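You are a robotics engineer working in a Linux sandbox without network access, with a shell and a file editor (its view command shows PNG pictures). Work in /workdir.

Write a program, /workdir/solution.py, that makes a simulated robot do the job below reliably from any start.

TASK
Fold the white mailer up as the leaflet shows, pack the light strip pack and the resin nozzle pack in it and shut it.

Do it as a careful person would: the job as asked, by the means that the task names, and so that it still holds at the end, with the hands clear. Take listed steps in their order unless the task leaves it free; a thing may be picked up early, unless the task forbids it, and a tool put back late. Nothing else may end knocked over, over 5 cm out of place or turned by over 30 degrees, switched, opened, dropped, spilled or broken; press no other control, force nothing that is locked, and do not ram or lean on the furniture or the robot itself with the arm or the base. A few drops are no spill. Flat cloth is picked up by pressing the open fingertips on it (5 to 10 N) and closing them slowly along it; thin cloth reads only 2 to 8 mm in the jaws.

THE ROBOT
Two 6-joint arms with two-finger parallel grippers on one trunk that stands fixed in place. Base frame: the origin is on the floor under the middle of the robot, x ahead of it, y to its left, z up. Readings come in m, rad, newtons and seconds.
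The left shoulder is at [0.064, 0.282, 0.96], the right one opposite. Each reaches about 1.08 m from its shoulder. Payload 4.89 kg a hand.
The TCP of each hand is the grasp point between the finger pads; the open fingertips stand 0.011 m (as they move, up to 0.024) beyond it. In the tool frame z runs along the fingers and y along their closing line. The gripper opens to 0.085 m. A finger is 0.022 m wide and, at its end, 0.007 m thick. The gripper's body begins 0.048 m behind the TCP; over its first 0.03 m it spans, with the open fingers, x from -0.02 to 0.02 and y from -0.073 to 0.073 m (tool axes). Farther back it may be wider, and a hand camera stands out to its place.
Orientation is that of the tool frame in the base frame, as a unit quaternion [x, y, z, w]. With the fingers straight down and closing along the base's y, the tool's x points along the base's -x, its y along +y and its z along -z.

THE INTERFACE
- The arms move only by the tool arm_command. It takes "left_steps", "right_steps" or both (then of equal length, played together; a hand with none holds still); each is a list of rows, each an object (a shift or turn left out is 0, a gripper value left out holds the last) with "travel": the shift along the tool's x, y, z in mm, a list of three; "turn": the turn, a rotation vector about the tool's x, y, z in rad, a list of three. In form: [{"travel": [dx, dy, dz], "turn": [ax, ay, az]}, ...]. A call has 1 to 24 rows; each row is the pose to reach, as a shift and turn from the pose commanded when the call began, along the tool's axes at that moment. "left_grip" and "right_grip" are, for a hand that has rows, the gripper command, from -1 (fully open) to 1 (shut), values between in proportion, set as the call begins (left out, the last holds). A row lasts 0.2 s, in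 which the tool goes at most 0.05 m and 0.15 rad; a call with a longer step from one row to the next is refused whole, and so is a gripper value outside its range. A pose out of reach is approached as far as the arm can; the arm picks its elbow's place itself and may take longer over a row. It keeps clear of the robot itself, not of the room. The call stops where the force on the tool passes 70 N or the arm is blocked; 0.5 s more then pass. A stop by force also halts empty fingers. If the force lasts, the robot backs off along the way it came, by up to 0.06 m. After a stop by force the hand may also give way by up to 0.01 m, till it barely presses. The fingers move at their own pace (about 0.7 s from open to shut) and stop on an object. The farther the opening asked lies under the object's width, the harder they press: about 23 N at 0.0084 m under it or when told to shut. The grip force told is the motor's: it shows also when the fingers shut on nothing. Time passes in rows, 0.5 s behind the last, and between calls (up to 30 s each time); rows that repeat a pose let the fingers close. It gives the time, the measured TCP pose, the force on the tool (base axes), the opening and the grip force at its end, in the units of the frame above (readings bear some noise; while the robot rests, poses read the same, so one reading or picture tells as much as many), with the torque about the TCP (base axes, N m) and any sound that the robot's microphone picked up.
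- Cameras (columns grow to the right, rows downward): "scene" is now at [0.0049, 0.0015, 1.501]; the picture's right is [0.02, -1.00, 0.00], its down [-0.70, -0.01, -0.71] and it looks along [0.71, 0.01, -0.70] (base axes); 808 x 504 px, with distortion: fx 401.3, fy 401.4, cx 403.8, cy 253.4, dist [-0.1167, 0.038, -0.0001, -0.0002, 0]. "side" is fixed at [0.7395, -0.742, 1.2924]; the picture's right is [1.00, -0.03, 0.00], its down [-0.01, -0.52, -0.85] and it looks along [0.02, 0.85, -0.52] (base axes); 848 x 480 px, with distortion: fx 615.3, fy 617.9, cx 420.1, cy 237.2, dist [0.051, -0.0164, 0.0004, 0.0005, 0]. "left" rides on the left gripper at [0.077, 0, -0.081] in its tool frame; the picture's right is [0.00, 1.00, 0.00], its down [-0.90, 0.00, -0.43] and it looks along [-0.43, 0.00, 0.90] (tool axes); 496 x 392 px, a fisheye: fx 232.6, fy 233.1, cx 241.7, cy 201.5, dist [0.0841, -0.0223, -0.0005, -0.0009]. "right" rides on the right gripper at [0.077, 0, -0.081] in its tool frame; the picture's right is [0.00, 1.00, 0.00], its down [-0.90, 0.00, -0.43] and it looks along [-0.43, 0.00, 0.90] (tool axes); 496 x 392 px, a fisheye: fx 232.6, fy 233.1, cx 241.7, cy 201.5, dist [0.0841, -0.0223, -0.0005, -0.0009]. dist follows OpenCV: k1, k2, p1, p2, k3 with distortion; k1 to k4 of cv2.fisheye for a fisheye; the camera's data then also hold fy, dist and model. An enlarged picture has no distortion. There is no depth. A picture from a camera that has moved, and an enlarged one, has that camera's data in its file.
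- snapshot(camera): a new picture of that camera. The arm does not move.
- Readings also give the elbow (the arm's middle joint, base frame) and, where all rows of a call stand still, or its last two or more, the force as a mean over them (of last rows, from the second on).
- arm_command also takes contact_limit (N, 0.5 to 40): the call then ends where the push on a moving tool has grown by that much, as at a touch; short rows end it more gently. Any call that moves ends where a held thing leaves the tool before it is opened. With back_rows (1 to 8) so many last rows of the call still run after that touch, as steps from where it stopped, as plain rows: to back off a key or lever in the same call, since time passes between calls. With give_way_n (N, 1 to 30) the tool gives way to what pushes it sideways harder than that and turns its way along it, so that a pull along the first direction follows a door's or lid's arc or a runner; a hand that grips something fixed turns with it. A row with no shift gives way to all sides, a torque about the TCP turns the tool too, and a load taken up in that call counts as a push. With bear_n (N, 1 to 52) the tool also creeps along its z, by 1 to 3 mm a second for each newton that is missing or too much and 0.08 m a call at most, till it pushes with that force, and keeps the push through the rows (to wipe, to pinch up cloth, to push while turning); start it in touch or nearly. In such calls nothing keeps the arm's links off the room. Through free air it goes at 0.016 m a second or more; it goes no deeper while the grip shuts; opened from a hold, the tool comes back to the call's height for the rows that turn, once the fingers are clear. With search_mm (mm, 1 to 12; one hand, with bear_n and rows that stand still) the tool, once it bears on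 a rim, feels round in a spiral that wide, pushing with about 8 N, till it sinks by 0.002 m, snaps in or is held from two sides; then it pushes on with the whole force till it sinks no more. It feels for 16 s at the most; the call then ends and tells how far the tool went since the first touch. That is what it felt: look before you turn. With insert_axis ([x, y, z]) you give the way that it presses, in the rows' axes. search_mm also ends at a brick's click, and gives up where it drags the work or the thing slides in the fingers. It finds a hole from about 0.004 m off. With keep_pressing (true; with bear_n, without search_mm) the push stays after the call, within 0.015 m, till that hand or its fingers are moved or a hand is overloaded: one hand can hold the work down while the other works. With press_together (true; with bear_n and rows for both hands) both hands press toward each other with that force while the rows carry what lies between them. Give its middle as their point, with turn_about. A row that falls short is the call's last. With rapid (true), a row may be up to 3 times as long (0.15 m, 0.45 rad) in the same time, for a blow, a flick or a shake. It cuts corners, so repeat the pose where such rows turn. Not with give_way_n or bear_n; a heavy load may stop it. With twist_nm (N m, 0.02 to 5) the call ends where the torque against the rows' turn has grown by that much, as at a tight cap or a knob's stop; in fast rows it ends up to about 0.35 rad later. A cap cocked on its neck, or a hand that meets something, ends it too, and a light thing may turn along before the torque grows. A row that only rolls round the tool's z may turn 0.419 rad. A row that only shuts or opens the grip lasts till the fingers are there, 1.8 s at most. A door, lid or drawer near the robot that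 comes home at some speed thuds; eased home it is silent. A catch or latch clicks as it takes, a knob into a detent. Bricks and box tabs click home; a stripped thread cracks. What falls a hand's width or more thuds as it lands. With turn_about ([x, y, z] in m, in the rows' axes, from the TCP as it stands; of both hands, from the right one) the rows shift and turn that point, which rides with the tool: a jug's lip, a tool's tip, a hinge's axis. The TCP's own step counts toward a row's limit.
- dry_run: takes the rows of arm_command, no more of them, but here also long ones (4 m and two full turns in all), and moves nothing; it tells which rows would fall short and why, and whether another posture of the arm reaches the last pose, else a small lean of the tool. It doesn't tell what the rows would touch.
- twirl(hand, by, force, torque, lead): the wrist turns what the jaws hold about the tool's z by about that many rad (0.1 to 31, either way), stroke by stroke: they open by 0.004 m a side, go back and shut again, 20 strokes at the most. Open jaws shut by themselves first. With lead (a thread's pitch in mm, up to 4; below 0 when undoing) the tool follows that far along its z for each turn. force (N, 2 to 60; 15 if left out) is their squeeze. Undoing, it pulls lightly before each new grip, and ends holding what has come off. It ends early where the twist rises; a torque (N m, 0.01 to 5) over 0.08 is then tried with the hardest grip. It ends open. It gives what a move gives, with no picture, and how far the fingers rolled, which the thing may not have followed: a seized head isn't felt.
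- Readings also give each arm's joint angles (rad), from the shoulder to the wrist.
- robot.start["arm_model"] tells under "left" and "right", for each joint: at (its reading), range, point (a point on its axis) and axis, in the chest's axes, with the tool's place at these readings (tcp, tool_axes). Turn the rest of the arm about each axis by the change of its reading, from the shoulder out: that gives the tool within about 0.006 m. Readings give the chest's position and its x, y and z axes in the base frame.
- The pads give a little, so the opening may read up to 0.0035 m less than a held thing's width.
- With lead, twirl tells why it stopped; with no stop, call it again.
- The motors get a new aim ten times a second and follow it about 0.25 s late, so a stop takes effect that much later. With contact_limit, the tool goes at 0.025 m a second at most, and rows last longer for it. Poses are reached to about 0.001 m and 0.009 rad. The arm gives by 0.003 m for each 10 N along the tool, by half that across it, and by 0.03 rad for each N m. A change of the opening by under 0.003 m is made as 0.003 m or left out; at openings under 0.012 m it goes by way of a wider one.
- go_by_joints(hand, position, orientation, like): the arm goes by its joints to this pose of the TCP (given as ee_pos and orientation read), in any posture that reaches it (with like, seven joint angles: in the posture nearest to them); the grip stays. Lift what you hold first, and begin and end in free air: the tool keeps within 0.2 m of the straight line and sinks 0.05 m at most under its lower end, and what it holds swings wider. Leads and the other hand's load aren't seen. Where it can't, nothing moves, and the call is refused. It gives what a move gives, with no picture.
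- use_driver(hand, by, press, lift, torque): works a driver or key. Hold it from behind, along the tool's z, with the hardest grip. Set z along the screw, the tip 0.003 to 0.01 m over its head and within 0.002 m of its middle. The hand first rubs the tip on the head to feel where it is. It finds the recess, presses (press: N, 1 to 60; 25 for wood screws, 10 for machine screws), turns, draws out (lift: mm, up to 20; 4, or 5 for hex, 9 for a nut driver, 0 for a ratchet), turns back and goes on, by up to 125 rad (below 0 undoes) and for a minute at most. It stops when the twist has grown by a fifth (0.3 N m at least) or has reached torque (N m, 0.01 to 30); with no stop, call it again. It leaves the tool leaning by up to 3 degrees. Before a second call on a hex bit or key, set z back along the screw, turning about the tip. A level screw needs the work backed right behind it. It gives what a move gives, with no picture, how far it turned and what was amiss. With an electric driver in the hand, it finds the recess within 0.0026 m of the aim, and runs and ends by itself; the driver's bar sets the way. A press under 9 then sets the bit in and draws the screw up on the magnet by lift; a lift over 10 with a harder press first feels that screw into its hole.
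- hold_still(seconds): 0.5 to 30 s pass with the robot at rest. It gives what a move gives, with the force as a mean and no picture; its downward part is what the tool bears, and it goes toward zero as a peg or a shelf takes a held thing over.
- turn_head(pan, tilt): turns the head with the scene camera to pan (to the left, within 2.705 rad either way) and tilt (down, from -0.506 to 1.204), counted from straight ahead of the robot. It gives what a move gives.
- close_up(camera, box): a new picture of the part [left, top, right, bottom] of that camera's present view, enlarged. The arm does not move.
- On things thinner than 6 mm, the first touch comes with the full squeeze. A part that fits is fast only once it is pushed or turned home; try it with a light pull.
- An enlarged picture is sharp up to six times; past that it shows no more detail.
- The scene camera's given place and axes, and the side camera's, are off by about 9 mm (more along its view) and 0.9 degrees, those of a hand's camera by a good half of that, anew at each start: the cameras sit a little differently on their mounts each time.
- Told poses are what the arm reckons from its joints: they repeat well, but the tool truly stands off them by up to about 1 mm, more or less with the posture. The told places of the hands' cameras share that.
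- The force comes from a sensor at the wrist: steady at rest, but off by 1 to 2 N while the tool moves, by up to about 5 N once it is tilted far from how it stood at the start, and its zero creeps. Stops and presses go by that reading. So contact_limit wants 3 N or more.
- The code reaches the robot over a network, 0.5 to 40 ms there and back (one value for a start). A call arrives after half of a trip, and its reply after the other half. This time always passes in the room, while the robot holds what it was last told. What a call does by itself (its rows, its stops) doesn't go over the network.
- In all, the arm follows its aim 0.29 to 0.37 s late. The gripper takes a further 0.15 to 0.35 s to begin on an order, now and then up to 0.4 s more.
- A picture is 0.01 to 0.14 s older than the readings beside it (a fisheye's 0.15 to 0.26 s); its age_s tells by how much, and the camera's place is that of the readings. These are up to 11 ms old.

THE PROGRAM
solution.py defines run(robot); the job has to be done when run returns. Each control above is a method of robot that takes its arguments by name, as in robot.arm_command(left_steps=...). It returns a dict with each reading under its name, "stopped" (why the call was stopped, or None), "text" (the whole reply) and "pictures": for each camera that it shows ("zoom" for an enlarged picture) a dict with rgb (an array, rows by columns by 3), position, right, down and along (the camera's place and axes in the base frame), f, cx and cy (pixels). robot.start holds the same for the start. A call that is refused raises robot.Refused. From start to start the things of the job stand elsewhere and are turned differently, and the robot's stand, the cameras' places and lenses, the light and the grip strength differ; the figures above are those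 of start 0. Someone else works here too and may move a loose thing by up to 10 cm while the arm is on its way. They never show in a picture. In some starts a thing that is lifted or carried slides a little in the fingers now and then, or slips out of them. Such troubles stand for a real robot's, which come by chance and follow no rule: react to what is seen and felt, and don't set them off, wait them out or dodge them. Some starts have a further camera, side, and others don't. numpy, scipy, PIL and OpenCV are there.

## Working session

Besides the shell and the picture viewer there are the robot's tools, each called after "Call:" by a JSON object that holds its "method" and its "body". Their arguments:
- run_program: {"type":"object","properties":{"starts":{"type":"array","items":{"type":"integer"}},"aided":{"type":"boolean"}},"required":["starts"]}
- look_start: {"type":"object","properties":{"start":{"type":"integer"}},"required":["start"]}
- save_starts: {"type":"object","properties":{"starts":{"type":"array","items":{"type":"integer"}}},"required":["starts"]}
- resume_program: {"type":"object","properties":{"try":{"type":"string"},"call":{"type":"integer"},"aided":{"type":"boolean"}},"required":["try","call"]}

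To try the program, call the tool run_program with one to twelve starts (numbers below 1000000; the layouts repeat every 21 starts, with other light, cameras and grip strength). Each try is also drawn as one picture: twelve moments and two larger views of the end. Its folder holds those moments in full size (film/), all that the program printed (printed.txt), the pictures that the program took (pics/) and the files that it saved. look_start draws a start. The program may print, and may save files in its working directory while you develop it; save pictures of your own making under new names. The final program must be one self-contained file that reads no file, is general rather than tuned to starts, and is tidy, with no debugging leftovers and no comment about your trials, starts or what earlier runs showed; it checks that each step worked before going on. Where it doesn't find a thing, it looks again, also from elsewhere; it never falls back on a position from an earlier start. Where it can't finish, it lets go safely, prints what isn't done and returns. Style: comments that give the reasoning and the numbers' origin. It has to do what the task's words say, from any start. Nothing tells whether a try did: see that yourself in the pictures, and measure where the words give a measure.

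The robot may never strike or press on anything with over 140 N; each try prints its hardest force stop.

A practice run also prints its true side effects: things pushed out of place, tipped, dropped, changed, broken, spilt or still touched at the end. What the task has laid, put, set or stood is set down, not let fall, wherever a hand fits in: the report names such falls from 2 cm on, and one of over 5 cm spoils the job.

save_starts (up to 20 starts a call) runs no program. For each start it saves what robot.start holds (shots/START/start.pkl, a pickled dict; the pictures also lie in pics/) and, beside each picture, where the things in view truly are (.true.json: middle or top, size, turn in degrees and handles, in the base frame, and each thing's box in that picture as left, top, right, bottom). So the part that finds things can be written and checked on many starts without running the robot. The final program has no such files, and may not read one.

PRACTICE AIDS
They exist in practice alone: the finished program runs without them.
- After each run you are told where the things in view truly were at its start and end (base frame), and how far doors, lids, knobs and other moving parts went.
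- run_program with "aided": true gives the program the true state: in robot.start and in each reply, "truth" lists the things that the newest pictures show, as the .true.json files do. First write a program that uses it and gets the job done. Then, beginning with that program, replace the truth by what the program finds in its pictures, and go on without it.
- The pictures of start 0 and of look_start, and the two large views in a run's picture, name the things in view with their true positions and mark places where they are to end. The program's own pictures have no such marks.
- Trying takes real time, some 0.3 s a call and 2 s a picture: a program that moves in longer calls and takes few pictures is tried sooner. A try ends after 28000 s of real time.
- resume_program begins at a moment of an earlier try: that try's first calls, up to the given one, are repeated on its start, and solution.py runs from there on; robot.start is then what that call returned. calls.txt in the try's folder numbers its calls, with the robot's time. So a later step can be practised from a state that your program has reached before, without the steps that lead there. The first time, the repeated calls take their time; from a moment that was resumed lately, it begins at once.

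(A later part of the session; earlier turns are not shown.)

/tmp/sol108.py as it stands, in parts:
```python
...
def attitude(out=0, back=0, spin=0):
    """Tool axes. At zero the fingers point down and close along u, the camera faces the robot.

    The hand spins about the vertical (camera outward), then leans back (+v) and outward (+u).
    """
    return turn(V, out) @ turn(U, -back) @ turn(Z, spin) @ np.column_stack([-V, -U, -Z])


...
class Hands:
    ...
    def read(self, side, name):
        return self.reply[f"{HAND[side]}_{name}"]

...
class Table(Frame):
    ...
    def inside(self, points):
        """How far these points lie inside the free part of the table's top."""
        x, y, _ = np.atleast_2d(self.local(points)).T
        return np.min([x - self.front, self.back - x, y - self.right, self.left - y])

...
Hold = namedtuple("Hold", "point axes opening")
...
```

```bash
cd /workdir; ls; grep -n "WALL_HOLD\|check_hold" -r src
```

```text
dev
pics
runs
shots
solution.py
src
start0
src/c_bench.py:131:    def check_hold(self, side, hold):
src/d_job.py:19:WALL_HOLD = Hold((86, -3, 62), attitude(out=32, spin=90), 70)
src/d_job.py:310:        choices = list(zip(FLAP_LEANS, FLOOR_HOLDS)) + list(product(FLAP_LEANS, [WALL_HOLD] * self.locked(-side)))
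src/d_job.py:325:            holds = [FLOOR_HOLDS[0]] + [WALL_HOLD] * self.locked(-side)
src/d_job.py:501:        self.check_hold(-side, WALL_HOLD)
src/d_job.py:523:            side = sides[self.station([[Stage(side, poses, WALL_HOLD)] for side in sides], carried=WHOLE_BOX)]
src/d_job.py:524:            self.hold(-side, WALL_HOLD, 20, height=130)
src/d_job.py:565:        self.check_hold(-side, WALL_HOLD)
```

```bash
cd /workdir; wc -l src/*.py; cat src/d_job.py
```

```text
   305 src/a_core.py
   505 src/b_vision.py
   622 src/c_bench.py
   625 src/d_job.py
  2057 total


# ------------------------------------------------------------------------------------------------
# The ways of the fingertips. Places follow from the mailer's shape above: the end walls stand at
# v = -54 and 54, the ears hinge at u = 84.8, the side walls at 88.2, the rim is 60.6 high, and the
# upright lid's tuck flap hinges at 164.9. The hands lean so that linkage and camera clear the card,
# the table's edge and the other hand.

LID_HINGE = np.array([0, 54, 60.6])
ENDS = {"back": 1, "front": -1}
LOW = attitude(out=30, back=-35)

# Where there is a choice, the later holds lean farther, for an arm that is short of reach or of room.
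BACK_HOLD = Hold((40, 90, CARD), attitude(out=10, spin=90), 24)
FLAP_HOLDS = (Hold((182, 12, CARD), attitude(out=5, spin=90), 50), Hold((182, 12, CARD), attitude(out=28, spin=90), 50),
              Hold((181, -5, CARD), turn(Z, 35) @ attitude(back=-25), 40))
FLOOR_HOLDS = Hold((46, -3, CARD), attitude(out=11, spin=90), 24), Hold((12, 22, CARD), attitude(back=-25), 40)
# The slanting fingertips nudge the box 3 mm away as they land; their middles then lie on the wall's outer edge.
WALL_HOLD = Hold((86, -3, 62), attitude(out=32, spin=90), 70)
TUCK_HOLDS = (Hold((20, 54, 183), attitude(back=-5, spin=90), 0),
              Hold((40, 54, 183), attitude(out=25, back=-5, spin=90), 0))
# Leaning 38 degrees, the palm meets the 62 mm high wall before the fingertips meet the base.
LOCK_HOLD = Hold((84.7, 18, 8), attitude(back=-38), 12)
EAR_TIPS = Hold((86, 8, 22), attitude(back=-33), 0)
# The hand's lean (out, back) under the flat side flap, and at the upright one.
FLAP_LEANS = ((30, -35), (30, -35)), ((-10, -35), (20, -25))
# In the box, the hand leans 15 degrees to clear the lid.
IN_BOX = attitude(back=-15)
WHOLE_BOX = list(product((-80, 80), (-46, 46), [0]))


def under_edge(u, edge, axes=LOW):
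    """Two poses that bring the shut fingers under card that overhangs the table up to v = edge."""
    return [touching(np.array([u, edge + v, -24]), Z, axes) for v in (-20, 12)]


def under_base(angle):
    """Under the flat front wall, with the base turned up about the back wall's crease."""
    c, s = cos_sin(angle)
    return touching(np.array([35, 54 - 152 * c, 1.4 + 152 * s]), s * V + c * Z, LOW)


def on_front(angle):
    c, s = cos_sin(angle)
    return touching(np.array([35, -54 - 45 * c, 1.4 + 45 * s]), s * V + c * Z,
                    attitude(out=30, back=np.interp(angle, (30, 130), (-35, -15))))


def on_back(angle, u=50):
    """The fingers start under the lid's far end, where the gap is widest, and slide down toward the wall."""
    c, s = cos_sin(angle)
    radius = np.interp(angle, (45, 85, 130), (180, 145, 70))
    return touching(np.array([u, 54 + radius * c, 1.4 + radius * s]), -s * V + c * Z,
                    attitude(out=np.interp(angle, (110, 145), (58, 35)),
                             back=np.interp(angle, (30, 70, 100), (-10, 22, 10))))


def on_ear(end, angle):
    c, s = cos_sin(angle)
    radius = np.interp(angle, (70, 110), (42, 36))
    if end < 0:
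        axes = attitude(out=np.interp(angle, (0, 90, 140), (15, 25, 20)),
                        back=np.interp(angle, (0, 90, 140), (-15, -5, 5)))
    else:
        axes = attitude(out=np.interp(angle, (40, 90, 140), (45, 32, 20)),
                        back=np.interp(angle, (0, 40, 90, 140), (12, 8, -7, -17)))
    point, axes = touching(np.array([84.8 + radius * c, end * (54 - radius * s), 10]), -s * U - end * c * V, axes)
    # A push high up would fold the wall instead of the ear: the fingertip runs 3 mm over the card.
    return point + Z * (CARD + 3.2 - fingertip_at((point, axes))[:, 2].min()), axes


def under_flap(lean, angle):
    """Under the part of the side flap that overhangs the table."""
    c, s = cos_sin(angle)
    (out, last_out), (back, last_back) = zip(*lean)
    axes = attitude(np.interp(angle, (20, 93), (out, last_out)), np.interp(angle, (50, 93), (back, last_back)))
    point = np.array([88.2 + 90 * c, np.interp(angle, (20, 60), (-38, -25)), 1.4 + 90 * s])
    return touching(point, -s * U + c * Z, axes)


def on_flap(angle):
    """The inboard finger of the open hand rolls the flap up and over; the other comes to stand outside it.

    `angle` counts on from the outer wall's 90 degrees through both top creases. The way runs 1.5 mm
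    outside the true one, because a wall that is pushed past upright folds the ears in.
    """
    outer, roll = min(angle, 90), max(angle - 90, 0)
    place = np.array([89.7, 10, 1.4])
    for length, slope in ((58.9, outer), (7, outer + roll / 2),
                          (np.interp(roll, (0, 90, 120, 135), (36, 30, 35, 44)), outer + roll)):
        c, s = cos_sin(slope)
        place = place + length * np.array([c, 0, s])
    out = np.interp(angle, (40, 90, 135, 180, 210, 225), (55, 50, 40, 25, 15, 8))
    return touching(place, -s * U + c * Z, attitude(out=out, back=-38), 40)


def inside_lid(angle):
    """On the lid's inner face, `angle` up from lying flat behind the box."""
    c, s = cos_sin(angle)
    return touching(LID_HINGE + [50, 85 * c, 85 * s], s * V - c * Z, attitude(out=25, back=-25))


def on_wing(angle):
    c, s = cos_sin(angle)
    axes = turn(Z, np.interp(angle, (0, 90, 150), (15, -15, -45))) @ attitude(out=65)
    return touching(np.array([77.1 + 36 * c, 54 - 36 * s, 118]), -s * U - c * V, axes)


def on_lid(pose, angle):
    """A pose written for the upright lid, carried along as the lid closes by `angle`."""
    swing = turn(U, angle)
    return LID_HINGE + swing @ (pose[0] - LID_HINGE), swing @ pose[1]


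def tuck_bent(top, angle):
    """The pinching hand tips forward about the crease; the lid leans back 20 degrees to keep the wrist clear."""
    swing = turn(U, angle)
    return on_lid(tips_at((20, 54, 164.9) + swing @ (18 * Z), swing @ TUCK_HOLDS[0].axes), -20 * angle / top)


def on_tuck(lid, tuck, lean, radius=34):
    """The front finger of the hand, open by 34 mm, on the tuck flap's outer face."""
    c, s = cos_sin(lid + tuck)
    point = LID_HINGE + turn(U, lid) @ (104.3 * Z) + radius * np.array([0, -s, c])
    return touching(point, np.array([0, -c, -s]), attitude(back=lean, spin=90), 34)


def under_tuck(lid, tuck, lean):
    """The tuck flap's free edge rests against the side of the shut fingers, 18 mm above their tips."""
    axes = attitude(back=lean)
    edge = LID_HINGE + turn(U, lid) @ (104.3 * Z + turn(U, tuck) @ (52.8 * Z))
    return tips_at(edge + axes @ [11 + CARD / 2, 0, 18], axes)


def astride(lid):
    """One fingertip on the tuck flap and one on the lid: the corner between them cannot open.

    Held at 114 degrees, the flap passes inside the front wall.
    """
    point, axes = on_tuck(lid, 114, min(0, 38 - lid), 30)
    outside, along_tuck = turn(U, lid) @ V, turn(U, lid + 114) @ Z
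    rear = point + axes @ [0, -17, tip_depth(34)]
    gap = (rear - LID_HINGE) @ outside - CARD / 2
    return point - along_tuck * gap / (along_tuck @ outside), axes


def on_top(angle, lean):
    """The rear finger on the lid, 73 mm from its hinge, and the front one 34 mm nearer the edge."""
    rear = LID_HINGE + turn(U, angle) @ [0, CARD / 2, 73.4]
    return tips_at(rear, attitude(back=lean, spin=90), 34, -17)


# ------------------------------------------------------------------------------------------------
# The job

# A crease of this card springs back by about 60 degrees from the farthest that it was bent (by
# half, if that was less than 120), and by less when it is held there for ten seconds.
SPRING_BACK = 60


class Job(Bench):
    def __init__(self, robot):
        super().__init__(robot)
        self.clicks_before = {}

    def fold(self, crease, bend, top, least, limit):
        """Bends a crease to `top` degrees, and on toward `limit` if it then rests at under `least`."""
        for _ in range(3):
            if self.folds[crease] >= least:
                return
            self.expect({crease: max(top - SPRING_BACK, top / 2)})
            bend(top)
            self.look()
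            top = min(top + least + 4 - self.folds[crease], limit)
        if self.folds[crease] < least - 5:
            raise Trouble(f"the {crease} does not stay folded")

    def reach_under(self, side, poses):
        self.travel(side, poses[0], 0, height=110)
        self.go(side, poses[1], step=15)

    # ---- leaflet, picture 1: the blank lies flat, the lid away from the robot

    def lay_out(self):
        self.park(*HAND)
        if self.table is None:
            self.find_blank()
            from_above = self.calibrate()
            self.table = Table(self.eyes.shot("scene"), from_above, self.box)
            self.draw_from_under_duster()
        self.end_wall_station()
        # The folding happens here and near here, so this is where the cameras have to be exact.
        self.calibrate()
        self.table.origin[2] = self.box.origin[2]

    # ---- picture 2: front and back wall

    def end_wall_station(self):
        """Brings the front wall over the table's edge. Tells which hand folds the back wall, and the other's hold."""
        under, back = under_edge(35, -113), [on_back(16, 120), *map(on_back, (16, 45, 70, 100, 150))]
        choices = list(product((self.lead, -self.lead), FLAP_HOLDS))
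        ways = [[Stage(-side, under + [under_base(40), under_base(75)], BACK_HOLD),
                 Stage(-side, under + [on_front(70), on_front(150), held(hold)], BASE_HOLD),
                 Stage(side, back, hold)] for side, hold in choices]
        self.survey()
        return choices[self.station(ways, skew=2.6 if self.folds["front"] < 75 else None)]

    def end_walls(self):
        side, hold = self.end_wall_station()
        if self.folds["back"] < 22 and self.folds["front"] < 20:
            self.crease_back(-side)
        if self.folds["back"] < 60:
            self.press_base(side, 28)
            self.fold("front", partial(self.front_wall, -side), 146, 80, 153)
            self.hold(-side, hold, 30)
            self.let_go(side, (0, 0, 60), (100, 0, 100))
        else:
            self.hold(-side, hold, 30)
        self.look()
        # Past 151 degrees the lid would strike the front wall.
        self.fold("back", partial(self.back_wall, side), 145, 80, 151)
        self.let_go(-side, (30, 0, 100))

    def crease_back(self, side):
        """No finger gets under the lid while it lies flat. So the back wall is held down and the overhanging
        front is lifted by 75 degrees: laid down again, the blank keeps its lid 30 degrees up."""
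        self.hold(-side, BACK_HOLD, 20)
        self.reach_under(side, under_edge(35, -113))
        self.expect({"back": 31})
        self.go(side, *map(under_base, np.linspace(0, 75, 12)), step=12, still=5)
        self.log('base up', side)  #dev
        self.go(side, *map(under_base, np.linspace(75, 20, 6)), step=20)
        self.go(side, self.here(side, (0, -45, 0)))
        self.go(side, self.here(side, (120, 0, 60)))
        self.let_go(-side, (0, 0, 140))

    def front_wall(self, side, top):
        self.reach_under(side, under_edge(35, -113))
        self.go(side, *map(on_front, np.linspace(0, 130, 14)), step=8, still=2)
        self.overbend(side, on_front, -1, top)
        self.go(side, self.here(side, (20, -30, 30)), self.here(side, (150, -30, 100)))

    def back_wall(self, side, top):
        self.travel(side, on_back(16, 120), 0)
        self.go(side, on_back(16), step=20)
        self.go(side, *map(on_back, np.linspace(16, 130, 20)), step=12, still=2)
        self.overbend(side, on_back, 1, top)
        self.go(side, self.here(side, (130, 0, 20)))

    def overbend(self, side, push, end, top):
        """Bends a wall on from 130 degrees until the fingertip, as measured, holds it at `top`.

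        From 130 degrees on the ears meet the flaps and push back, and the arm gives under that load.
        """
        asked = 130
        for _ in range(5):
            corners = fingertip_at(self.box.local_pose(self.hands.pose(side), side))
            outward, up = end * corners[:, 1] - 54, corners[:, 2] - 1.4
            reached = np.degrees(np.arctan2(up, outward) + 1.4 / np.hypot(up, outward)).max()
            if reached > top - 0.7 or np.linalg.norm(self.hands.force(side)) > 30:
                break
            way = np.linspace(asked, asked + (top - reached) * 1.2, 4)
            self.go(side, *map(push, way[1:]), step=3, still=3)
            asked = way[-1]
        self.log('over %.1f %.1f' % (asked, reached), side)  #dev
        self.hands.wait(12)
        self.go(side, *map(push, np.linspace(asked, 70, 14)), step=15)

    # ---- picture 3: the four ears

    def ear(self, side, end):
        def bend(top):
            # Overbending the wall leaves its ears up to 25 degrees bent back; the fingers come down behind that.
            self.swing(side, push, -48, top, (50, 0, 30), 130)
            self.hands.wait(5)
            self.go(side, *map(push, np.linspace(top, 60, 8)), step=8)
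            self.go(side, self.here(side, (60, 0, 50)))

        push = partial(on_ear, ENDS[end])
        poses = [shifted(push(-48), (50, 0, 95)), shifted(push(-48), (50, 0, 30)), *map(push, (-48, 45, 150))]
        self.hold(-side, FLAP_HOLDS[self.station([[Stage(side, poses, hold)] for hold in FLAP_HOLDS])], 30)
        # From 65 degrees on, the rising side wall pushes an ear the rest of the way.
        self.fold(f"{HAND[side]} {end} ear", bend, 150, 65, 165)
        self.let_go(-side, (30, 0, 100))

    def swing(self, side, push, start, top, offset, height):
        """Comes in by way of `offset`, and takes a small flap round from behind `start` degrees to `top`."""
        self.travel(side, shifted(push(start), offset), 0, height)
        self.go(side, push(start), step=20)
        self.go(side, *map(push, np.linspace(start, 90, 10)), step=6)
        self.go(side, *map(push, np.linspace(90, top, 6)), step=5, still=3)

    # ---- pictures 4 and 5: the side walls go up, roll in over the ears and lock in the base

    def locked(self, side):
        """The tabs cannot be seen in their slots, but they click as they go home."""
        return self.hands.clicks > self.clicks_before.get(side, np.inf)

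    def raise_side(self, side):
        """At 43 degrees there is room for the open hand between the flap and the table."""
        def lift(top):
            push = partial(under_flap, lean)
            self.reach_under(side, under_edge(178, -50, push(0)[1]))
            self.go(side, *map(push, np.linspace(0, 50, 6)), step=10)
            self.go(side, *map(push, np.linspace(50, top, 6)), step=6, still=10)
            self.log('side up', side)  #dev
            self.go(side, *map(push, np.linspace(top, 33, 6)), step=15)
            self.go(side, self.here(side, (40, -50, 0)))

        choices = list(zip(FLAP_LEANS, FLOOR_HOLDS)) + list(product(FLAP_LEANS, [WALL_HOLD] * self.locked(-side)))
        ways = [[Stage(side, [*under_edge(178, -50, attitude(*lean[0])), under_flap(lean, 60), under_flap(lean, 96),
< truncated lines 317-341 >
...top, inner}
            self.expect({wall: 90, "front": 88, "back": 86})
            self.survey()
        if not self.locked(side) or self.folds[wall] < 80:
            raise Trouble(f"the {wall} has not locked")

    def roll_side(self, side):
        self.travel(side, shifted(on_flap(39), (30, 0, 15)), 40, height=170)
        self.go(side, on_flap(39), step=20)
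        # The free flap pushes back with 10 N at most.
        caught = self.go(side, *map(on_flap, np.r_[39:90:5j, 90:225:13j]), step=7, still=2, contact_limit=16)
        self.fine('rolled', side)  #dev
        if caught:
            raise Trouble("the flap does not roll over the ears")

    def lock(self, side):
        """The jaws draw the inner wall upright, and the palm presses the top strip till the tabs click."""
        self.clicks_before[side] = self.hands.clicks
        axes = LOCK_HOLD.axes
        # The inner finger keeps its place behind the card while the hand moves to the wall's middle, u = 84.7.
        self.go(side, tips_at((69.6, 18, 20), axes, 40), step=4, still=2)
        self.go(side, tips_at((79, 18, 19), axes, 22), opening=22, step=3, still=2)
        self.go(side, held(LOCK_HOLD, 14), opening=12, step=3, still=4)
        self.go(side, self.here(side, (0, 0, -15)), step=2, contact_limit=6)
        self.fine('touch', side)  #dev
        self.clamp(side)
        self.bear(side, 25, still=14, keep_pressing=True)
        self.fine('bear', side)  #dev
        self.let_go(-side, (0, 0, 60), (130, -20, 110))
        if not self.locked(side) and not self.locked(-side):
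            self.square_walls(-side)
        for force in (32, 40, 46):
            if not self.locked(side):
                self.bear(side, 5, opening=13, still=8)
                self.clamp(side)
                self.bear(side, force, still=20, keep_pressing=True)
                self.fine('bear', side)  #dev
            if not self.locked(side):
                # Tabs that were drawn too far spring back across their slots.
                self.bear(side, force, opening=13, still=20, keep_pressing=True)
                self.fine('open', side)  #dev
        if self.locked(side) and self.folds["lid"] > -5:
            self.lid_back(-side)
        self.unclamp(side)

    def clamp(self, side):
        """The tabs stand over their slots once the jaws read under 10 mm. A harder grip would only brake the press."""
        asked = 8.7
        for _ in range(4):
            self.go(side, opening=asked, still=7)
            if self.locked(side) or self.hands.opening(side) < 10:
                return
            asked -= self.hands.opening(side) - 9.2

    def square_walls(self, side):
        """End walls that lean outward lift their ears' tips, and these keep the top strip from going down.
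        The free hand pinches the two tips on its own side and brings them down: that squares both walls."""
        self.travel(side, tips_at(EAR_TIPS.point + 3 * U, EAR_TIPS.axes, 36), 36, height=130)
        self.go(side, held(EAR_TIPS), opening=0, step=2, still=5)
        self.go(side, self.here(side, (0, 0, -17)), step=1, contact_limit=12)
        self.fine('ears down', -side)  #dev
        self.unclamp(side)
        self.fine('ears off', -side)  #dev

    def unclamp(self, side):
        self.open_jaws(side, 36)
        self.let_go(side)
        point = np.r_[self.here(side)[0][:2], 130]
        self.go(side, (point, IN_BOX), (point + [110, 0, 20], IN_BOX), step=25)

    def lid_back(self, side):
        """Bends the lid till it rests 10 degrees back, clear of the other flap and of the hands over the box."""
        self.travel(side, inside_lid(108), 0, height=170)
        self.expect({"lid": -10})
        self.go(side, *map(inside_lid, np.linspace(108, 53, 7)), step=10, still=10)
        self.log('lid back', side)  #dev
        self.go(side, inside_lid(85), inside_lid(108), shifted(inside_lid(108), (120, -30, 20)))

    # ---- the packs go in side by side

    def packed(self, name):
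        """Whether the head sees the pack's colour through the box's mouth; a pack inside fills a tenth of it."""
        mouth = self.box.point([(-76, -50, 61), (76, -50, 61), (76, 50, 61), (-76, 50, 61)])
        camera = self.eyes.zoom(mouth)
        inside = np.zeros(camera.picture["rgb"].shape[:2], "u1")
        cv2.fillConvexPoly(inside, camera.project(mouth).astype("i4"), 1)
        share = (coloured(camera, name, self.eyes.greys["scene"]) & inside).sum() / inside.sum()
        note('  share', name, round(share, 3))  #dev
        return share > 0.04

    def pack_in(self, name):
        side = self.lead
        # The packs lie on the table's right part: they come in over the box's right wall. The left hand has its
        # forearm on the box's side, and passes the lid farther off.
        lane = 235 if side == RIGHT else 315
        stops = [tips_at((side * u, -8, z), IN_BOX, 48) for u, z in ((lane, 34), (175, 34), (175, 88))]
        self.station([[Stage(side, stops + [tips_at((u, 5, 9), IN_BOX) for u in (-24, 19)], None)]],
                     carried=WHOLE_BOX + [(lane, -8, 0)])
        if not self.packed(name):
            second = any(self.packed(other) for other in PACKS if other != name)
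            if second:
                self.nudge()
            self.pick(name, self.find_pack(name))
            point, axes = self.here(side)
            # Low over the table, so that a slip does no harm: round the lid's wing, and up only beside the wall.
            self.carry((np.array([side * max(side * point[0], lane), *point[1:]]), axes), *stops[:2])
            self.pack_under_hand(name, self.box.origin[2] + 25)  #dev
            self.look()
            # The linkage is 122 mm wide at the rim's height, the mouth 160: the hand has 20 mm to either side.
            u = -20 if second else 19
            self.carry(self.here(side, (0, 0, 54)), tips_at((u, -8, 88), IN_BOX, 48), tips_at((u, 3, 84), IN_BOX, 48))
            self.feel_to(side, tips_at((u, 5, 42), IN_BOX, 48), 6)
            self.set_down()
            self.pack_under_hand(name, self.box.origin[2] + CARD)  #dev
            self.go(side, tips_at((235, -8, 110), IN_BOX))
            self.survey()
            if not self.packed(name):
                raise Trouble(f"the {name} is not in the box")
        self.loose.pop(name, None)

    def nudge(self):
        """The open hand fits only into the middle of the box, so the first pack is pushed aside.

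        It ends at u = 70, short of where the lid's wing comes down.
        """
        side = self.lead
        self.approach(side, tips_at((-24, -5, 80), IN_BOX), 0, 120)
        if not self.go(side, tips_at((-24, 5, 32), IN_BOX), tips_at((-24, 5, 9), IN_BOX), step=4, contact_limit=5):
            self.go(side, tips_at((10, 5, 9), IN_BOX), step=4, still=2, contact_limit=8)
        self.go(side, self.here(side, (-4, 0, 3)), self.here(side, (-4, 0, 80)), step=15)
        self.go(side, tips_at((235, -8, 110), IN_BOX))
        self.park(side)

    # ---- picture 6: the lid's wings and its tuck flap

    def hold_tuck(self, side, hold):
        """Pinches the tuck flap, stands the lid upright and presses it on the back wall: that holds lid and box."""
        lid = self.folds["back"] + self.folds["lid"] - 90
        way = [(on_lid(held(hold), angle)[0], hold.axes) for angle in np.linspace(lid, 0, 4)]
        self.approach(side, shifted(way[0], (0, 6, 45)), 70, way[0][0][2] + 45)
        self.feel_to(side, way[0], 6)
        self.pinch(side, "tuck flap")
        self.expect({"lid": -2, "tuck": 4})
        self.go(side, *way, step=8)
        self.bear(side, 12, still=6, keep_pressing=True)
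        self.look()

    def wings(self, side):
        def bend(top):
            self.swing(side, on_wing, -40, top, (60, 10, 20), 170)
            self.hands.wait(10)
            self.go(side, *map(on_wing, np.linspace(top, 65, 8)), step=8)
            self.go(side, self.here(side, (70, -10, 20)))

        ways = [[Stage(side, [*map(on_wing, range(-40, 161, 40))], hold)] for hold in TUCK_HOLDS]
        self.hold_tuck(-side, TUCK_HOLDS[self.station(ways)])
        # A wing that rests at under 80 degrees would come down on the side wall.
        self.fold(f"{HAND[side]} wing", bend, 152, 80, 165)
        self.open_jaws(-side, 50)
        self.let_go(-side, (0, 0, 25), (170, -60, 35))
        self.expect({"lid": -5, "tuck": 0})

    def bend_tuck(self, side, top):
        pose = partial(tuck_bent, top)
        self.hold_tuck(side, TUCK_HOLDS[0])
        self.check_hold(-side, WALL_HOLD)
        self.hands.aim[side] = self.hands.pose(side)
        self.expect({"lid": -9, "tuck": top / 2})
        self.go(side, *map(pose, np.linspace(0, top, 12)), step=15)
        self.log('tuck bent', side)  #dev
        self.hands.wait(10)
        self.go(side, *map(pose, np.linspace(top, top - 55, 6)), step=15)
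        self.open_jaws(side, 24)
        point, axes = self.here(side)
        self.go(side, (point - 50 * axes[:, 2], axes), step=15)
        self.go(side, self.here(side, (150, 0, 20)))

    # ---- picture 7: shut

    def close(self):
        side = self.lead
        self.survey()
        # Inside the front wall, the tuck flap stands at 88 degrees or more and keeps the lid from springing up.
        if self.folds["lid"] < 78 and self.folds["tuck"] < 88:
            poses = [(on_lid(held(TUCK_HOLDS[0]), -15)[0], TUCK_HOLDS[0].axes), tuck_bent(100, 50), tuck_bent(100, 100),
                     on_tuck(-8, 15, -8), *map(astride, (8, 38, 71)), on_top(93, 5)]
            sides = side, -side
            side = sides[self.station([[Stage(side, poses, WALL_HOLD)] for side in sides], carried=WHOLE_BOX)]
            self.hold(-side, WALL_HOLD, 20, height=130)
            if self.folds["lid"] > 10:
                self.reopen(side)
            # Half a right angle is enough for a fingertip to take the tuck flap from above.
            self.fold("tuck", partial(self.bend_tuck, side), 102, 35, 108)
            self.tuck_in(side)
            self.let_go(-side, (50, 0, 60))
        else:
            self.travel(side, on_top(50, 0), 34)
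            self.go(side, on_top(72, 0), on_top(86, 5), step=5)
        # The lid comes to lie on the ears and the front wall at 92 degrees. Held there, its crease sets.
        self.go(side, on_top(98, 5), step=2, contact_limit=7, still=2)
        self.log('lid home', side)  #dev
        self.hands.wait(10)
        self.go(side, self.here(side, (0, 0, 25)), step=5)
        self.go(side, self.here(side, (0, 0, 80)))
        self.park(*HAND)
        self.hands.wait(10)
        self.look()
        self.check_lid()

    def reopen(self, side):
        """From half shut, the flap would not clear the rim: the lid is pushed back till it rests about upright."""
        start = self.folds["lid"], self.folds["tuck"], -38
        way = [under_tuck(*row) for row in np.linspace(start, (-28, 30, -15), 12)]
        self.travel(side, shifted(way[0], -35 * V), 0)
        self.feel_to(side, way[0], 8)
        self.expect({"lid": -5, "tuck": 50})
        self.go(side, *way, step=10)
        self.log('reopened', side)  #dev
        self.hands.wait(10)
        self.go(side, *way[:3:-1], step=15)
        self.go(side, self.here(side, (0, -30, 30)), self.here(side, (150, -30, 70)))
        self.look()
        if self.folds["lid"] > 10:
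            raise Trouble("the lid does not stay up")

    def tuck_in(self, side):
        # The push on the flap brings the lid 16 degrees forward.
        way = [on_tuck(*row) for row in np.linspace((-8, 15, -8), (8, 114, 0), 10)]
        self.travel(side, way[0], 34, height=240)
        self.check_hold(-side, WALL_HOLD)
        self.expect({"lid": 0, "tuck": 55})
        self.go(side, *way, step=6)
        self.log('tuck in', side)  #dev
        self.go(side, *map(astride, np.linspace(8, 71, 13)), step=6, still=2)
        self.log('lid 68', side)  #dev
        # The flap's edge is now 12 mm below the rim. The front finger lifts off, the rear one goes on.
        self.go(side, *[on_top(*pair) for pair in np.linspace((71, -33), (76, 0), 5)], step=5, still=2)
        self.go(side, *[on_top(*pair) for pair in np.linspace((76, 0), (86, 5), 4)], step=5, still=2)
        self.folds.update({"lid": 90, "tuck": 90})
        self.unsure.clear()

    def check_lid(self):
        """Compares the lid's front strip with its middle, and the front wall's thumb notch with the wall below it."""
        strips = (60, 0, 62), (60, -47, 62), (40, -55, 40), (4, -53, 57)
        points = self.box.point([[(u, v, z) for u in np.linspace(-half, half, 13)] for half, v, z in strips])
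        camera = self.eyes.zoom(np.vstack(points))
        middle, front, wall, notch = np.median(camera.whiteness(camera.project(points)), axis=1)
        note('  lid', front / middle, notch / wall)  #dev
        # The inside of the box is a third as light as the card, or less.
        if front < 0.6 * middle or notch < 0.6 * wall:
            self.expect({"lid": 54, "tuck": 53})
            raise Trouble("the tuck flap is outside the front wall, and the lid has sprung half open")
        # A lid that stands 3 degrees open shows the shaded tuck flap where its front strip should be.
        if front < 0.88 * middle:
            raise Trouble("the lid is not quite down")

    def steps(self):
        def both(name, step, first):
            return [(name.format(HAND[side]), partial(step, side)) for side in (first, -first)]

        return [("lay the blank at the table's edge", self.lay_out),
                ("fold the front and back walls", self.end_walls),
                *[(f"fold the {HAND[side]} {end} ear", partial(self.ear, side, end)) for side in HAND for end in ENDS],
                *both("fold and lock the {} wall", self.side_wall, -self.lead),
                *[(f"pack the {name}", partial(self.pack_in, name)) for name in PACKS],
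                *both("fold the lid's {} wing", self.wings, RIGHT),
                ("shut the lid", self.close)]


def run(robot):
    """Each step begins by looking and skips what is done, so after a trouble it is simply tried again."""
    job = Job(robot)
    steps, troubles = job.steps(), 0
    steps = job.resumed(steps)  #dev
    while steps:
        name, step = steps[0]
        try:
            job.begins(name)  #dev
            step()
            steps, troubles = steps[1:], 0
        except (Trouble, robot.Refused, ValueError, IndexError, cv2.error) as trouble:
            # The last three come of a picture in which there is nothing to measure.
            troubles += 1
            print(f"While trying to {name}: {trouble}.")
            job.troubled()  #dev
            job.withdraw()
            if troubles > 3 or isinstance(trouble, Impasse):
                print("Not done:", "; ".join(name for name, _ in steps))
                return
    print("The mailer is folded, packed and shut.")
```

```bash
cd /workdir; sed -n 60,175p src/c_bench.py; sed -n 305,345p src/d_job.py; cat dev/xj2.py; ls dev | tr '\n' ' '
```

```text
    def over(self, side, place, height):
        """The pose with the fingertips this high over a place on the table (base frame)."""
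        pose = self.facing(side, place).pose(tips_at(height * Z, attitude(back=-15), 40), side)
        return self.box.local_pose(pose, side)

    def bear(self, side, force, *poses, **options):
        down = self.hands.aim[side][1].T @ -Z
        self.go(side, *poses, bear_n=force, insert_axis=down.tolist(), **options)

    def across(self, side, start, end):
        """The way from one pose in free air to another, in a bow about the shoulder."""
        start, end = self.box.pose(start, side), self.box.pose(end, side)
        yaws = np.linspace(bearing(side, start[0]), bearing(side, end[0]), 5)
        frames = [Frame(SHOULDER[side], yaw - 90) for yaw in yaws]
        start, end = frames[0].local_pose(start, side), frames[-1].local_pose(end, side)
        middle = between(start, end, 0.5)
        if np.linalg.norm(rotvec(start[1].T @ end[1])) > np.radians(110):
            # The wrist cannot turn through its back: a wide turn goes by way of the camera facing the shoulder.
            middle = middle[0], attitude(back=-15)
        way = between(start, middle, 0.5), middle, between(middle, end, 0.5), end
        return [self.box.local_pose(frame.pose(pose, side), side) for frame, pose in zip(frames[1:], way)]

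    def travel(self, side, pose, opening, height=200):
        """Up, across and down again."""
        start, end = ((np.r_[point[:2], max(point[2], height)], axes) for point, axes in (self.here(side), pose))
        if self.here(side)[0][2] < height - 1:
            self.go(side, start)
        self.go(side, *self.across(side, start, end), pose, opening=opening, still=1)
        # Rows count from the last aim, which drifts by a millimetre with each long call. At rest it is read anew.
        self.hands.aim[side] = self.hands.pose(side)

    def open_jaws(self, side, opening):
        """Opens a hand that was under load, and takes where it then stands as its aim."""
        self.go(side, opening=opening, still=4)
        self.hands.aim[side] = self.hands.pose(side)

    def park(self, *sides):
        """Beside the work and out of the scene camera's view, above all that stands on the table."""
        ways = {}
        for side in sides:
            # Where the robot stands turned, the arm nearer the table has to swing that much farther aside.
            aside = 16 + max(-side * self.turn, 0)
            frame = Frame(SHOULDER[side], self.turn - 90 - side * aside)
            place = self.box.local_pose(frame.pose((np.array([0, 450, 30]), attitude()), side), side)
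            if np.linalg.norm(place[0] - self.here(side)[0]) > 2:
                ways[side] = [self.box.pose(pose, side) for pose in self.across(side, self.here(side), place)]
        self.hands.move(ways)

    def press(self, side, force, depth=18):
        if not self.go(side, self.here(side, (0, 0, -depth)), step=3, contact_limit=6):
            raise Trouble("the holding hand found nothing to press on")
        self.bear(side, force, still=8, keep_pressing=True)
        self.touched(self.hands.pose(side), self.hands.opening(side))  #dev

    def approach(self, side, pose, opening, height):
        """Goes to a pose just short of the mailer, and sees to it that the mailer is still there."""
        self.travel(side, pose, opening, height)
        self.check_place()

    def feel_to(self, side, pose, limit):
        """A last stretch through what should be free air; it ends at a push of `limit` newtons."""
        if self.go(side, pose, step=5, contact_limit=limit):
            raise Trouble("something is in the hand's way")

    def hold(self, side, hold, force, height=150):
        """Presses the card on the table with both fingertips, and keeps pressing."""
        self.approach(side, held(hold, max(75 - hold.point[2], 25)), hold.opening, height)
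        self.feel_to(side, held(hold, 10), 12)
        self.press(side, force, depth=22)
        self.check_place()

    def check_hold(self, side, hold):
        """A hand that has slipped off goes on pressing, and sinks by 15 mm or more."""
        if self.short_of(side, held(hold)) > 13:
            raise Trouble("the holding hand has slipped off")

    def press_base(self, side, force):
        """The lid's weight may have tipped the base up: the fingers bring it down along an arc about the crease."""
        arc = [held(BASE_HOLD._replace(point=(32, 65 - 42 * c, 3 + 42 * s))) for c, s in map(cos_sin, (60, 45, 30, 12))]
        self.travel(side, shifted(arc[0], 40 * Z), BASE_HOLD.opening, height=220)
        self.go(side, *arc, step=6)
        self.press(side, force)
        self.check_place("back", mm=20)

    def pinch(self, side, name):
        self.go(side, opening=0, still=5)
        if self.hands.opening(side) < 1.5:
            raise Trouble(f"the {name} is not in the jaws")

    def let_go(self, side, *shifts):
        """Lifts a hand that has pressed. Its aim lay below where it stood, so it is read anew in free air."""
        self.go(side, self.here(side, (0, 0, 35)), step=10, still=1)
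        self.hands.aim[side] = self.hands.pose(side)
        if shifts:
            self.go(side, *[self.here(side, shift) for shift in shifts])

    def withdraw(self):
        """From wherever they are, the hands put down what they hold, let go and back out along their fingers."""
        hands = self.hands
        hands.aim = {side: hands.pose(side) for side in HAND}
        if self.has_pack():
            with suppress(Trouble):
                (u, v, _), axes = self.here(self.lead)
                if not self.flat() and np.hypot(u, v) < 170:
                    # From over the box, the pack goes back to the table beside it.
                    self.carry(*[(np.array(point), axes) for point in ((u, v, 110), (235, v, 110), (235, v, 55))])
                self.set_down()
        hands.carrying = False
        # The hand that holds the card down goes last, or the other would push the mailer away.
        for side in sorted(HAND, key=lambda side: hands.force(side)[2]):
            with suppress(Trouble):
                self.open_jaws(side, min(hands.opening(side) + 16, 85))
                point, axes = self.here(side)
                if point[2] < 240:
                    point = point - 70 * axes[:, 2]
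                    self.go(side, (point, axes), (np.r_[point[:2], max(point[2], 200)], axes), step=20)
            self.go(side, *map(push, np.linspace(50, top, 6)), step=6, still=10)
            self.log('side up', side)  #dev
            self.go(side, *map(push, np.linspace(top, 33, 6)), step=15)
            self.go(side, self.here(side, (40, -50, 0)))

        choices = list(zip(FLAP_LEANS, FLOOR_HOLDS)) + list(product(FLAP_LEANS, [WALL_HOLD] * self.locked(-side)))
        ways = [[Stage(side, [*under_edge(178, -50, attitude(*lean[0])), under_flap(lean, 60), under_flap(lean, 96),
                              shifted(under_flap(lean, 33), (40, -50, 0))], hold)] for lean, hold in choices]
        # The finger goes under the flap at u = 178, where each degree of skew takes 3 mm of the overhang.
        lean, hold = choices[self.station(ways, skew=1.5)]
        self.hold(-side, hold, 24)
        self.fold(f"{HAND[side]} wall", lift, 93, 43, 100)
        self.let_go(-side, (0, 0, 60), (130, -20, 110))

    def side_wall(self, side):
        wall, top, inner, *ears = (f"{HAND[side]} {name}" for name in ("wall", "top", "inner", "front ear", "back ear"))
        if not self.locked(side):
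            self.survey()
            if self.folds[wall] < 38:
                self.raise_side(side)
            holds = [FLOOR_HOLDS[0]] + [WALL_HOLD] * self.locked(-side)
            roll = [shifted(on_flap(39), (30, 0, 15)), *map(on_flap, (39, 90, 135, 180, 225)), held(LOCK_HOLD)]
            helping = Stage(-side, [held(EAR_TIPS), inside_lid(108), inside_lid(53)], LOCK_HOLD)
            ways = [[Stage(side, roll, hold), helping] for hold in holds]
            self.hold(-side, holds[self.station(ways, carried=[85 * U, -85 * U])], 24)
            self.expect(dict.fromkeys((wall, top, inner), 50))
            self.unsure.update(ENDS)
            self.roll_side(side)
            self.lock(side)
        if self.locked(side):
            self.folds.update(dict.fromkeys((top, inner, *ears), 90))
            self.unsure -= {top, inner}
            self.expect({wall: 90, "front": 88, "back": 86})
            self.survey()
        if not self.locked(side) or self.folds[wall] < 80:
            raise Trouble(f"the {wall} has not locked")

    def roll_side(self, side):
        self.travel(side, shifted(on_flap(39), (30, 0, 15)), 40, height=170)
        self.go(side, on_flap(39), step=20)
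        # The free flap pushes back with 10 N at most.
def run(robot):
    p = Proxy(robot); job = Job.__new__(Job); job.hands = H = Hands(p); job.eyes = Eyes(H); job.box = Frame([665, 46, 730], -89)
    job.eyes.shot('scene'); job.folds = dict.fromkeys(list(PANELS)[1:], 90.0); job.unsure = set(); job.lead = RIGHT; job.turn = 0; job.surveyed = None
    def tb():
        job.eyes.zoom(job.box.point([(-120, -70, 0), (120, 70, 220)])); m = t_thing(p.T)
        return Frame([m['centre'][0]*1000, m['centre'][1]*1000, 730], m['yaw'])
    def tip(tag, s=LEFT):
        b = tb(); q, R = b.local_pose(H.pose(s), s); A = t_angles(p.T)
        print(tag, 't%.0f' % H.reply['time_s'], (q + R @ [0, 0, tip_depth(H.opening(s))]).round(1), 'w%.1f' % H.opening(s), 'F', (b.axes.T @ H.force(s) * [s, 1, 1]).round(), 'short %.1f' % job.short_of(s, held(WALL_HOLD)), 'box', b.origin[:2], b.yaw, {ab(k): A[k] for k in ('lid', 'tuck', 'left wing') if k in A})
        return b
    def look(self, *c):
        b = tip('look'); self.box = Frame(b.point((BIAS, 0, 0)), b.yaw); self.folds.update(t_angles(p.T)); self.unsure = set()
    Bench.look = look; Bench.log = lambda self, tag, side=RIGHT: tip(tag); Bench.station = lambda self, *a, **k: 0
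    Bench.survey = lambda self: self.look()
    Job.check_lid = lambda self: None
    try: job.close()
    except Trouble as t: print('TROUBLE', t); job.withdraw(); tip('end')
aid.py build.py cal341.py camlib.py chk.py dry.py dus.py e1.py e2.py e3.py e4.py e5.py e6.py e7.py expo.py expo2.py fake.py fk.py fk2.py geo.py jit.py layouts.pkl lg.sh lidchk.py m1.py m2.py m3.py m4.py m5.py m6.py m7.py m8.py pack341.py plan.py reg.py reg2.py sheet.py simclear.py top.py vlib.py x1.py x2.py x3.py x4.py x5.py x6.py x7.py x8.py x9.py xd.py xe.py xfix.py xg1.py xg2.py xg3.py xg4.py xg5.py xh1.py xi1.py xi2.py xi3.py xj1.py xj2.py xj3.py xl.py xlib.py xp.py zfix.py 
```

```bash
cd /workdir; python3 - <<'E'
import re
p='src/d_job.py'; s=open(p).read()
old="""# The slanting fingertips nudge the box 3 mm away as they land; their middles then lie on the wall's outer edge.
WALL_HOLD = Hold((86, -3, 62), attitude(out=32, spin=90), 70)
"""
new="""# The slanting fingertips bear on the wall's outer edge, u = 89.6. Under load they creep outward: so a little inside.
WALL_HOLD = Hold((87, -3, 62), attitude(out=32, spin=90), 70)
"""
assert old in s
open(p,'w').write(s.replace(old,new))
E
python3 dev/build.py final; awk 'length>120' solution.py; wc -l solution.py; grep -n "#dev\|note(\|self.log\|truth" solution.py; python3 -c "import ast;ast.parse(open('solution.py').read())"; cp solution.py /tmp/sol119.py; rm -rf /tmp/src119; cp -r src /tmp/src119; python3 -c "print([(s,s%21) for s in range(348,375)])"; diff /tmp/sol108.py solution.py
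```

```text
2025 solution.py
[(348, 12), (349, 13), (350, 14), (351, 15), (352, 16), (353, 17), (354, 18), (355, 19), (356, 20), (357, 0), (358, 1), (359, 2), (360, 3), (361, 4), (362, 5), (363, 6), (364, 7), (365, 8), (366, 9), (367, 10), (368, 11), (369, 12), (370, 13), (371, 14), (372, 15), (373, 16), (374, 17)]
939a940,944
>     def check_hold(self, side, hold):
>         """A hand that has slipped off goes on pressing, and sinks by 15 mm or more."""
>         if self.short_of(side, held(hold)) > 13:
>             raise Trouble("the holding hand has slipped off")
> 
1436c1441,1442
< WALL_HOLD = Hold((89, -3, 62), attitude(out=32, spin=90), 70)
---
> # The slanting fingertips bear on the wall's outer edge, u = 89.6. Under load they creep outward: so a little inside.
> WALL_HOLD = Hold((87, -3, 62), attitude(out=32, spin=90), 70)
1903a1910
>         self.check_hold(-side, WALL_HOLD)
1925c1932
<             self.hold(-side, WALL_HOLD, 25, height=130)
---
>             self.hold(-side, WALL_HOLD, 20, height=130)
1963a1971
>         self.check_hold(-side, WALL_HOLD)
```

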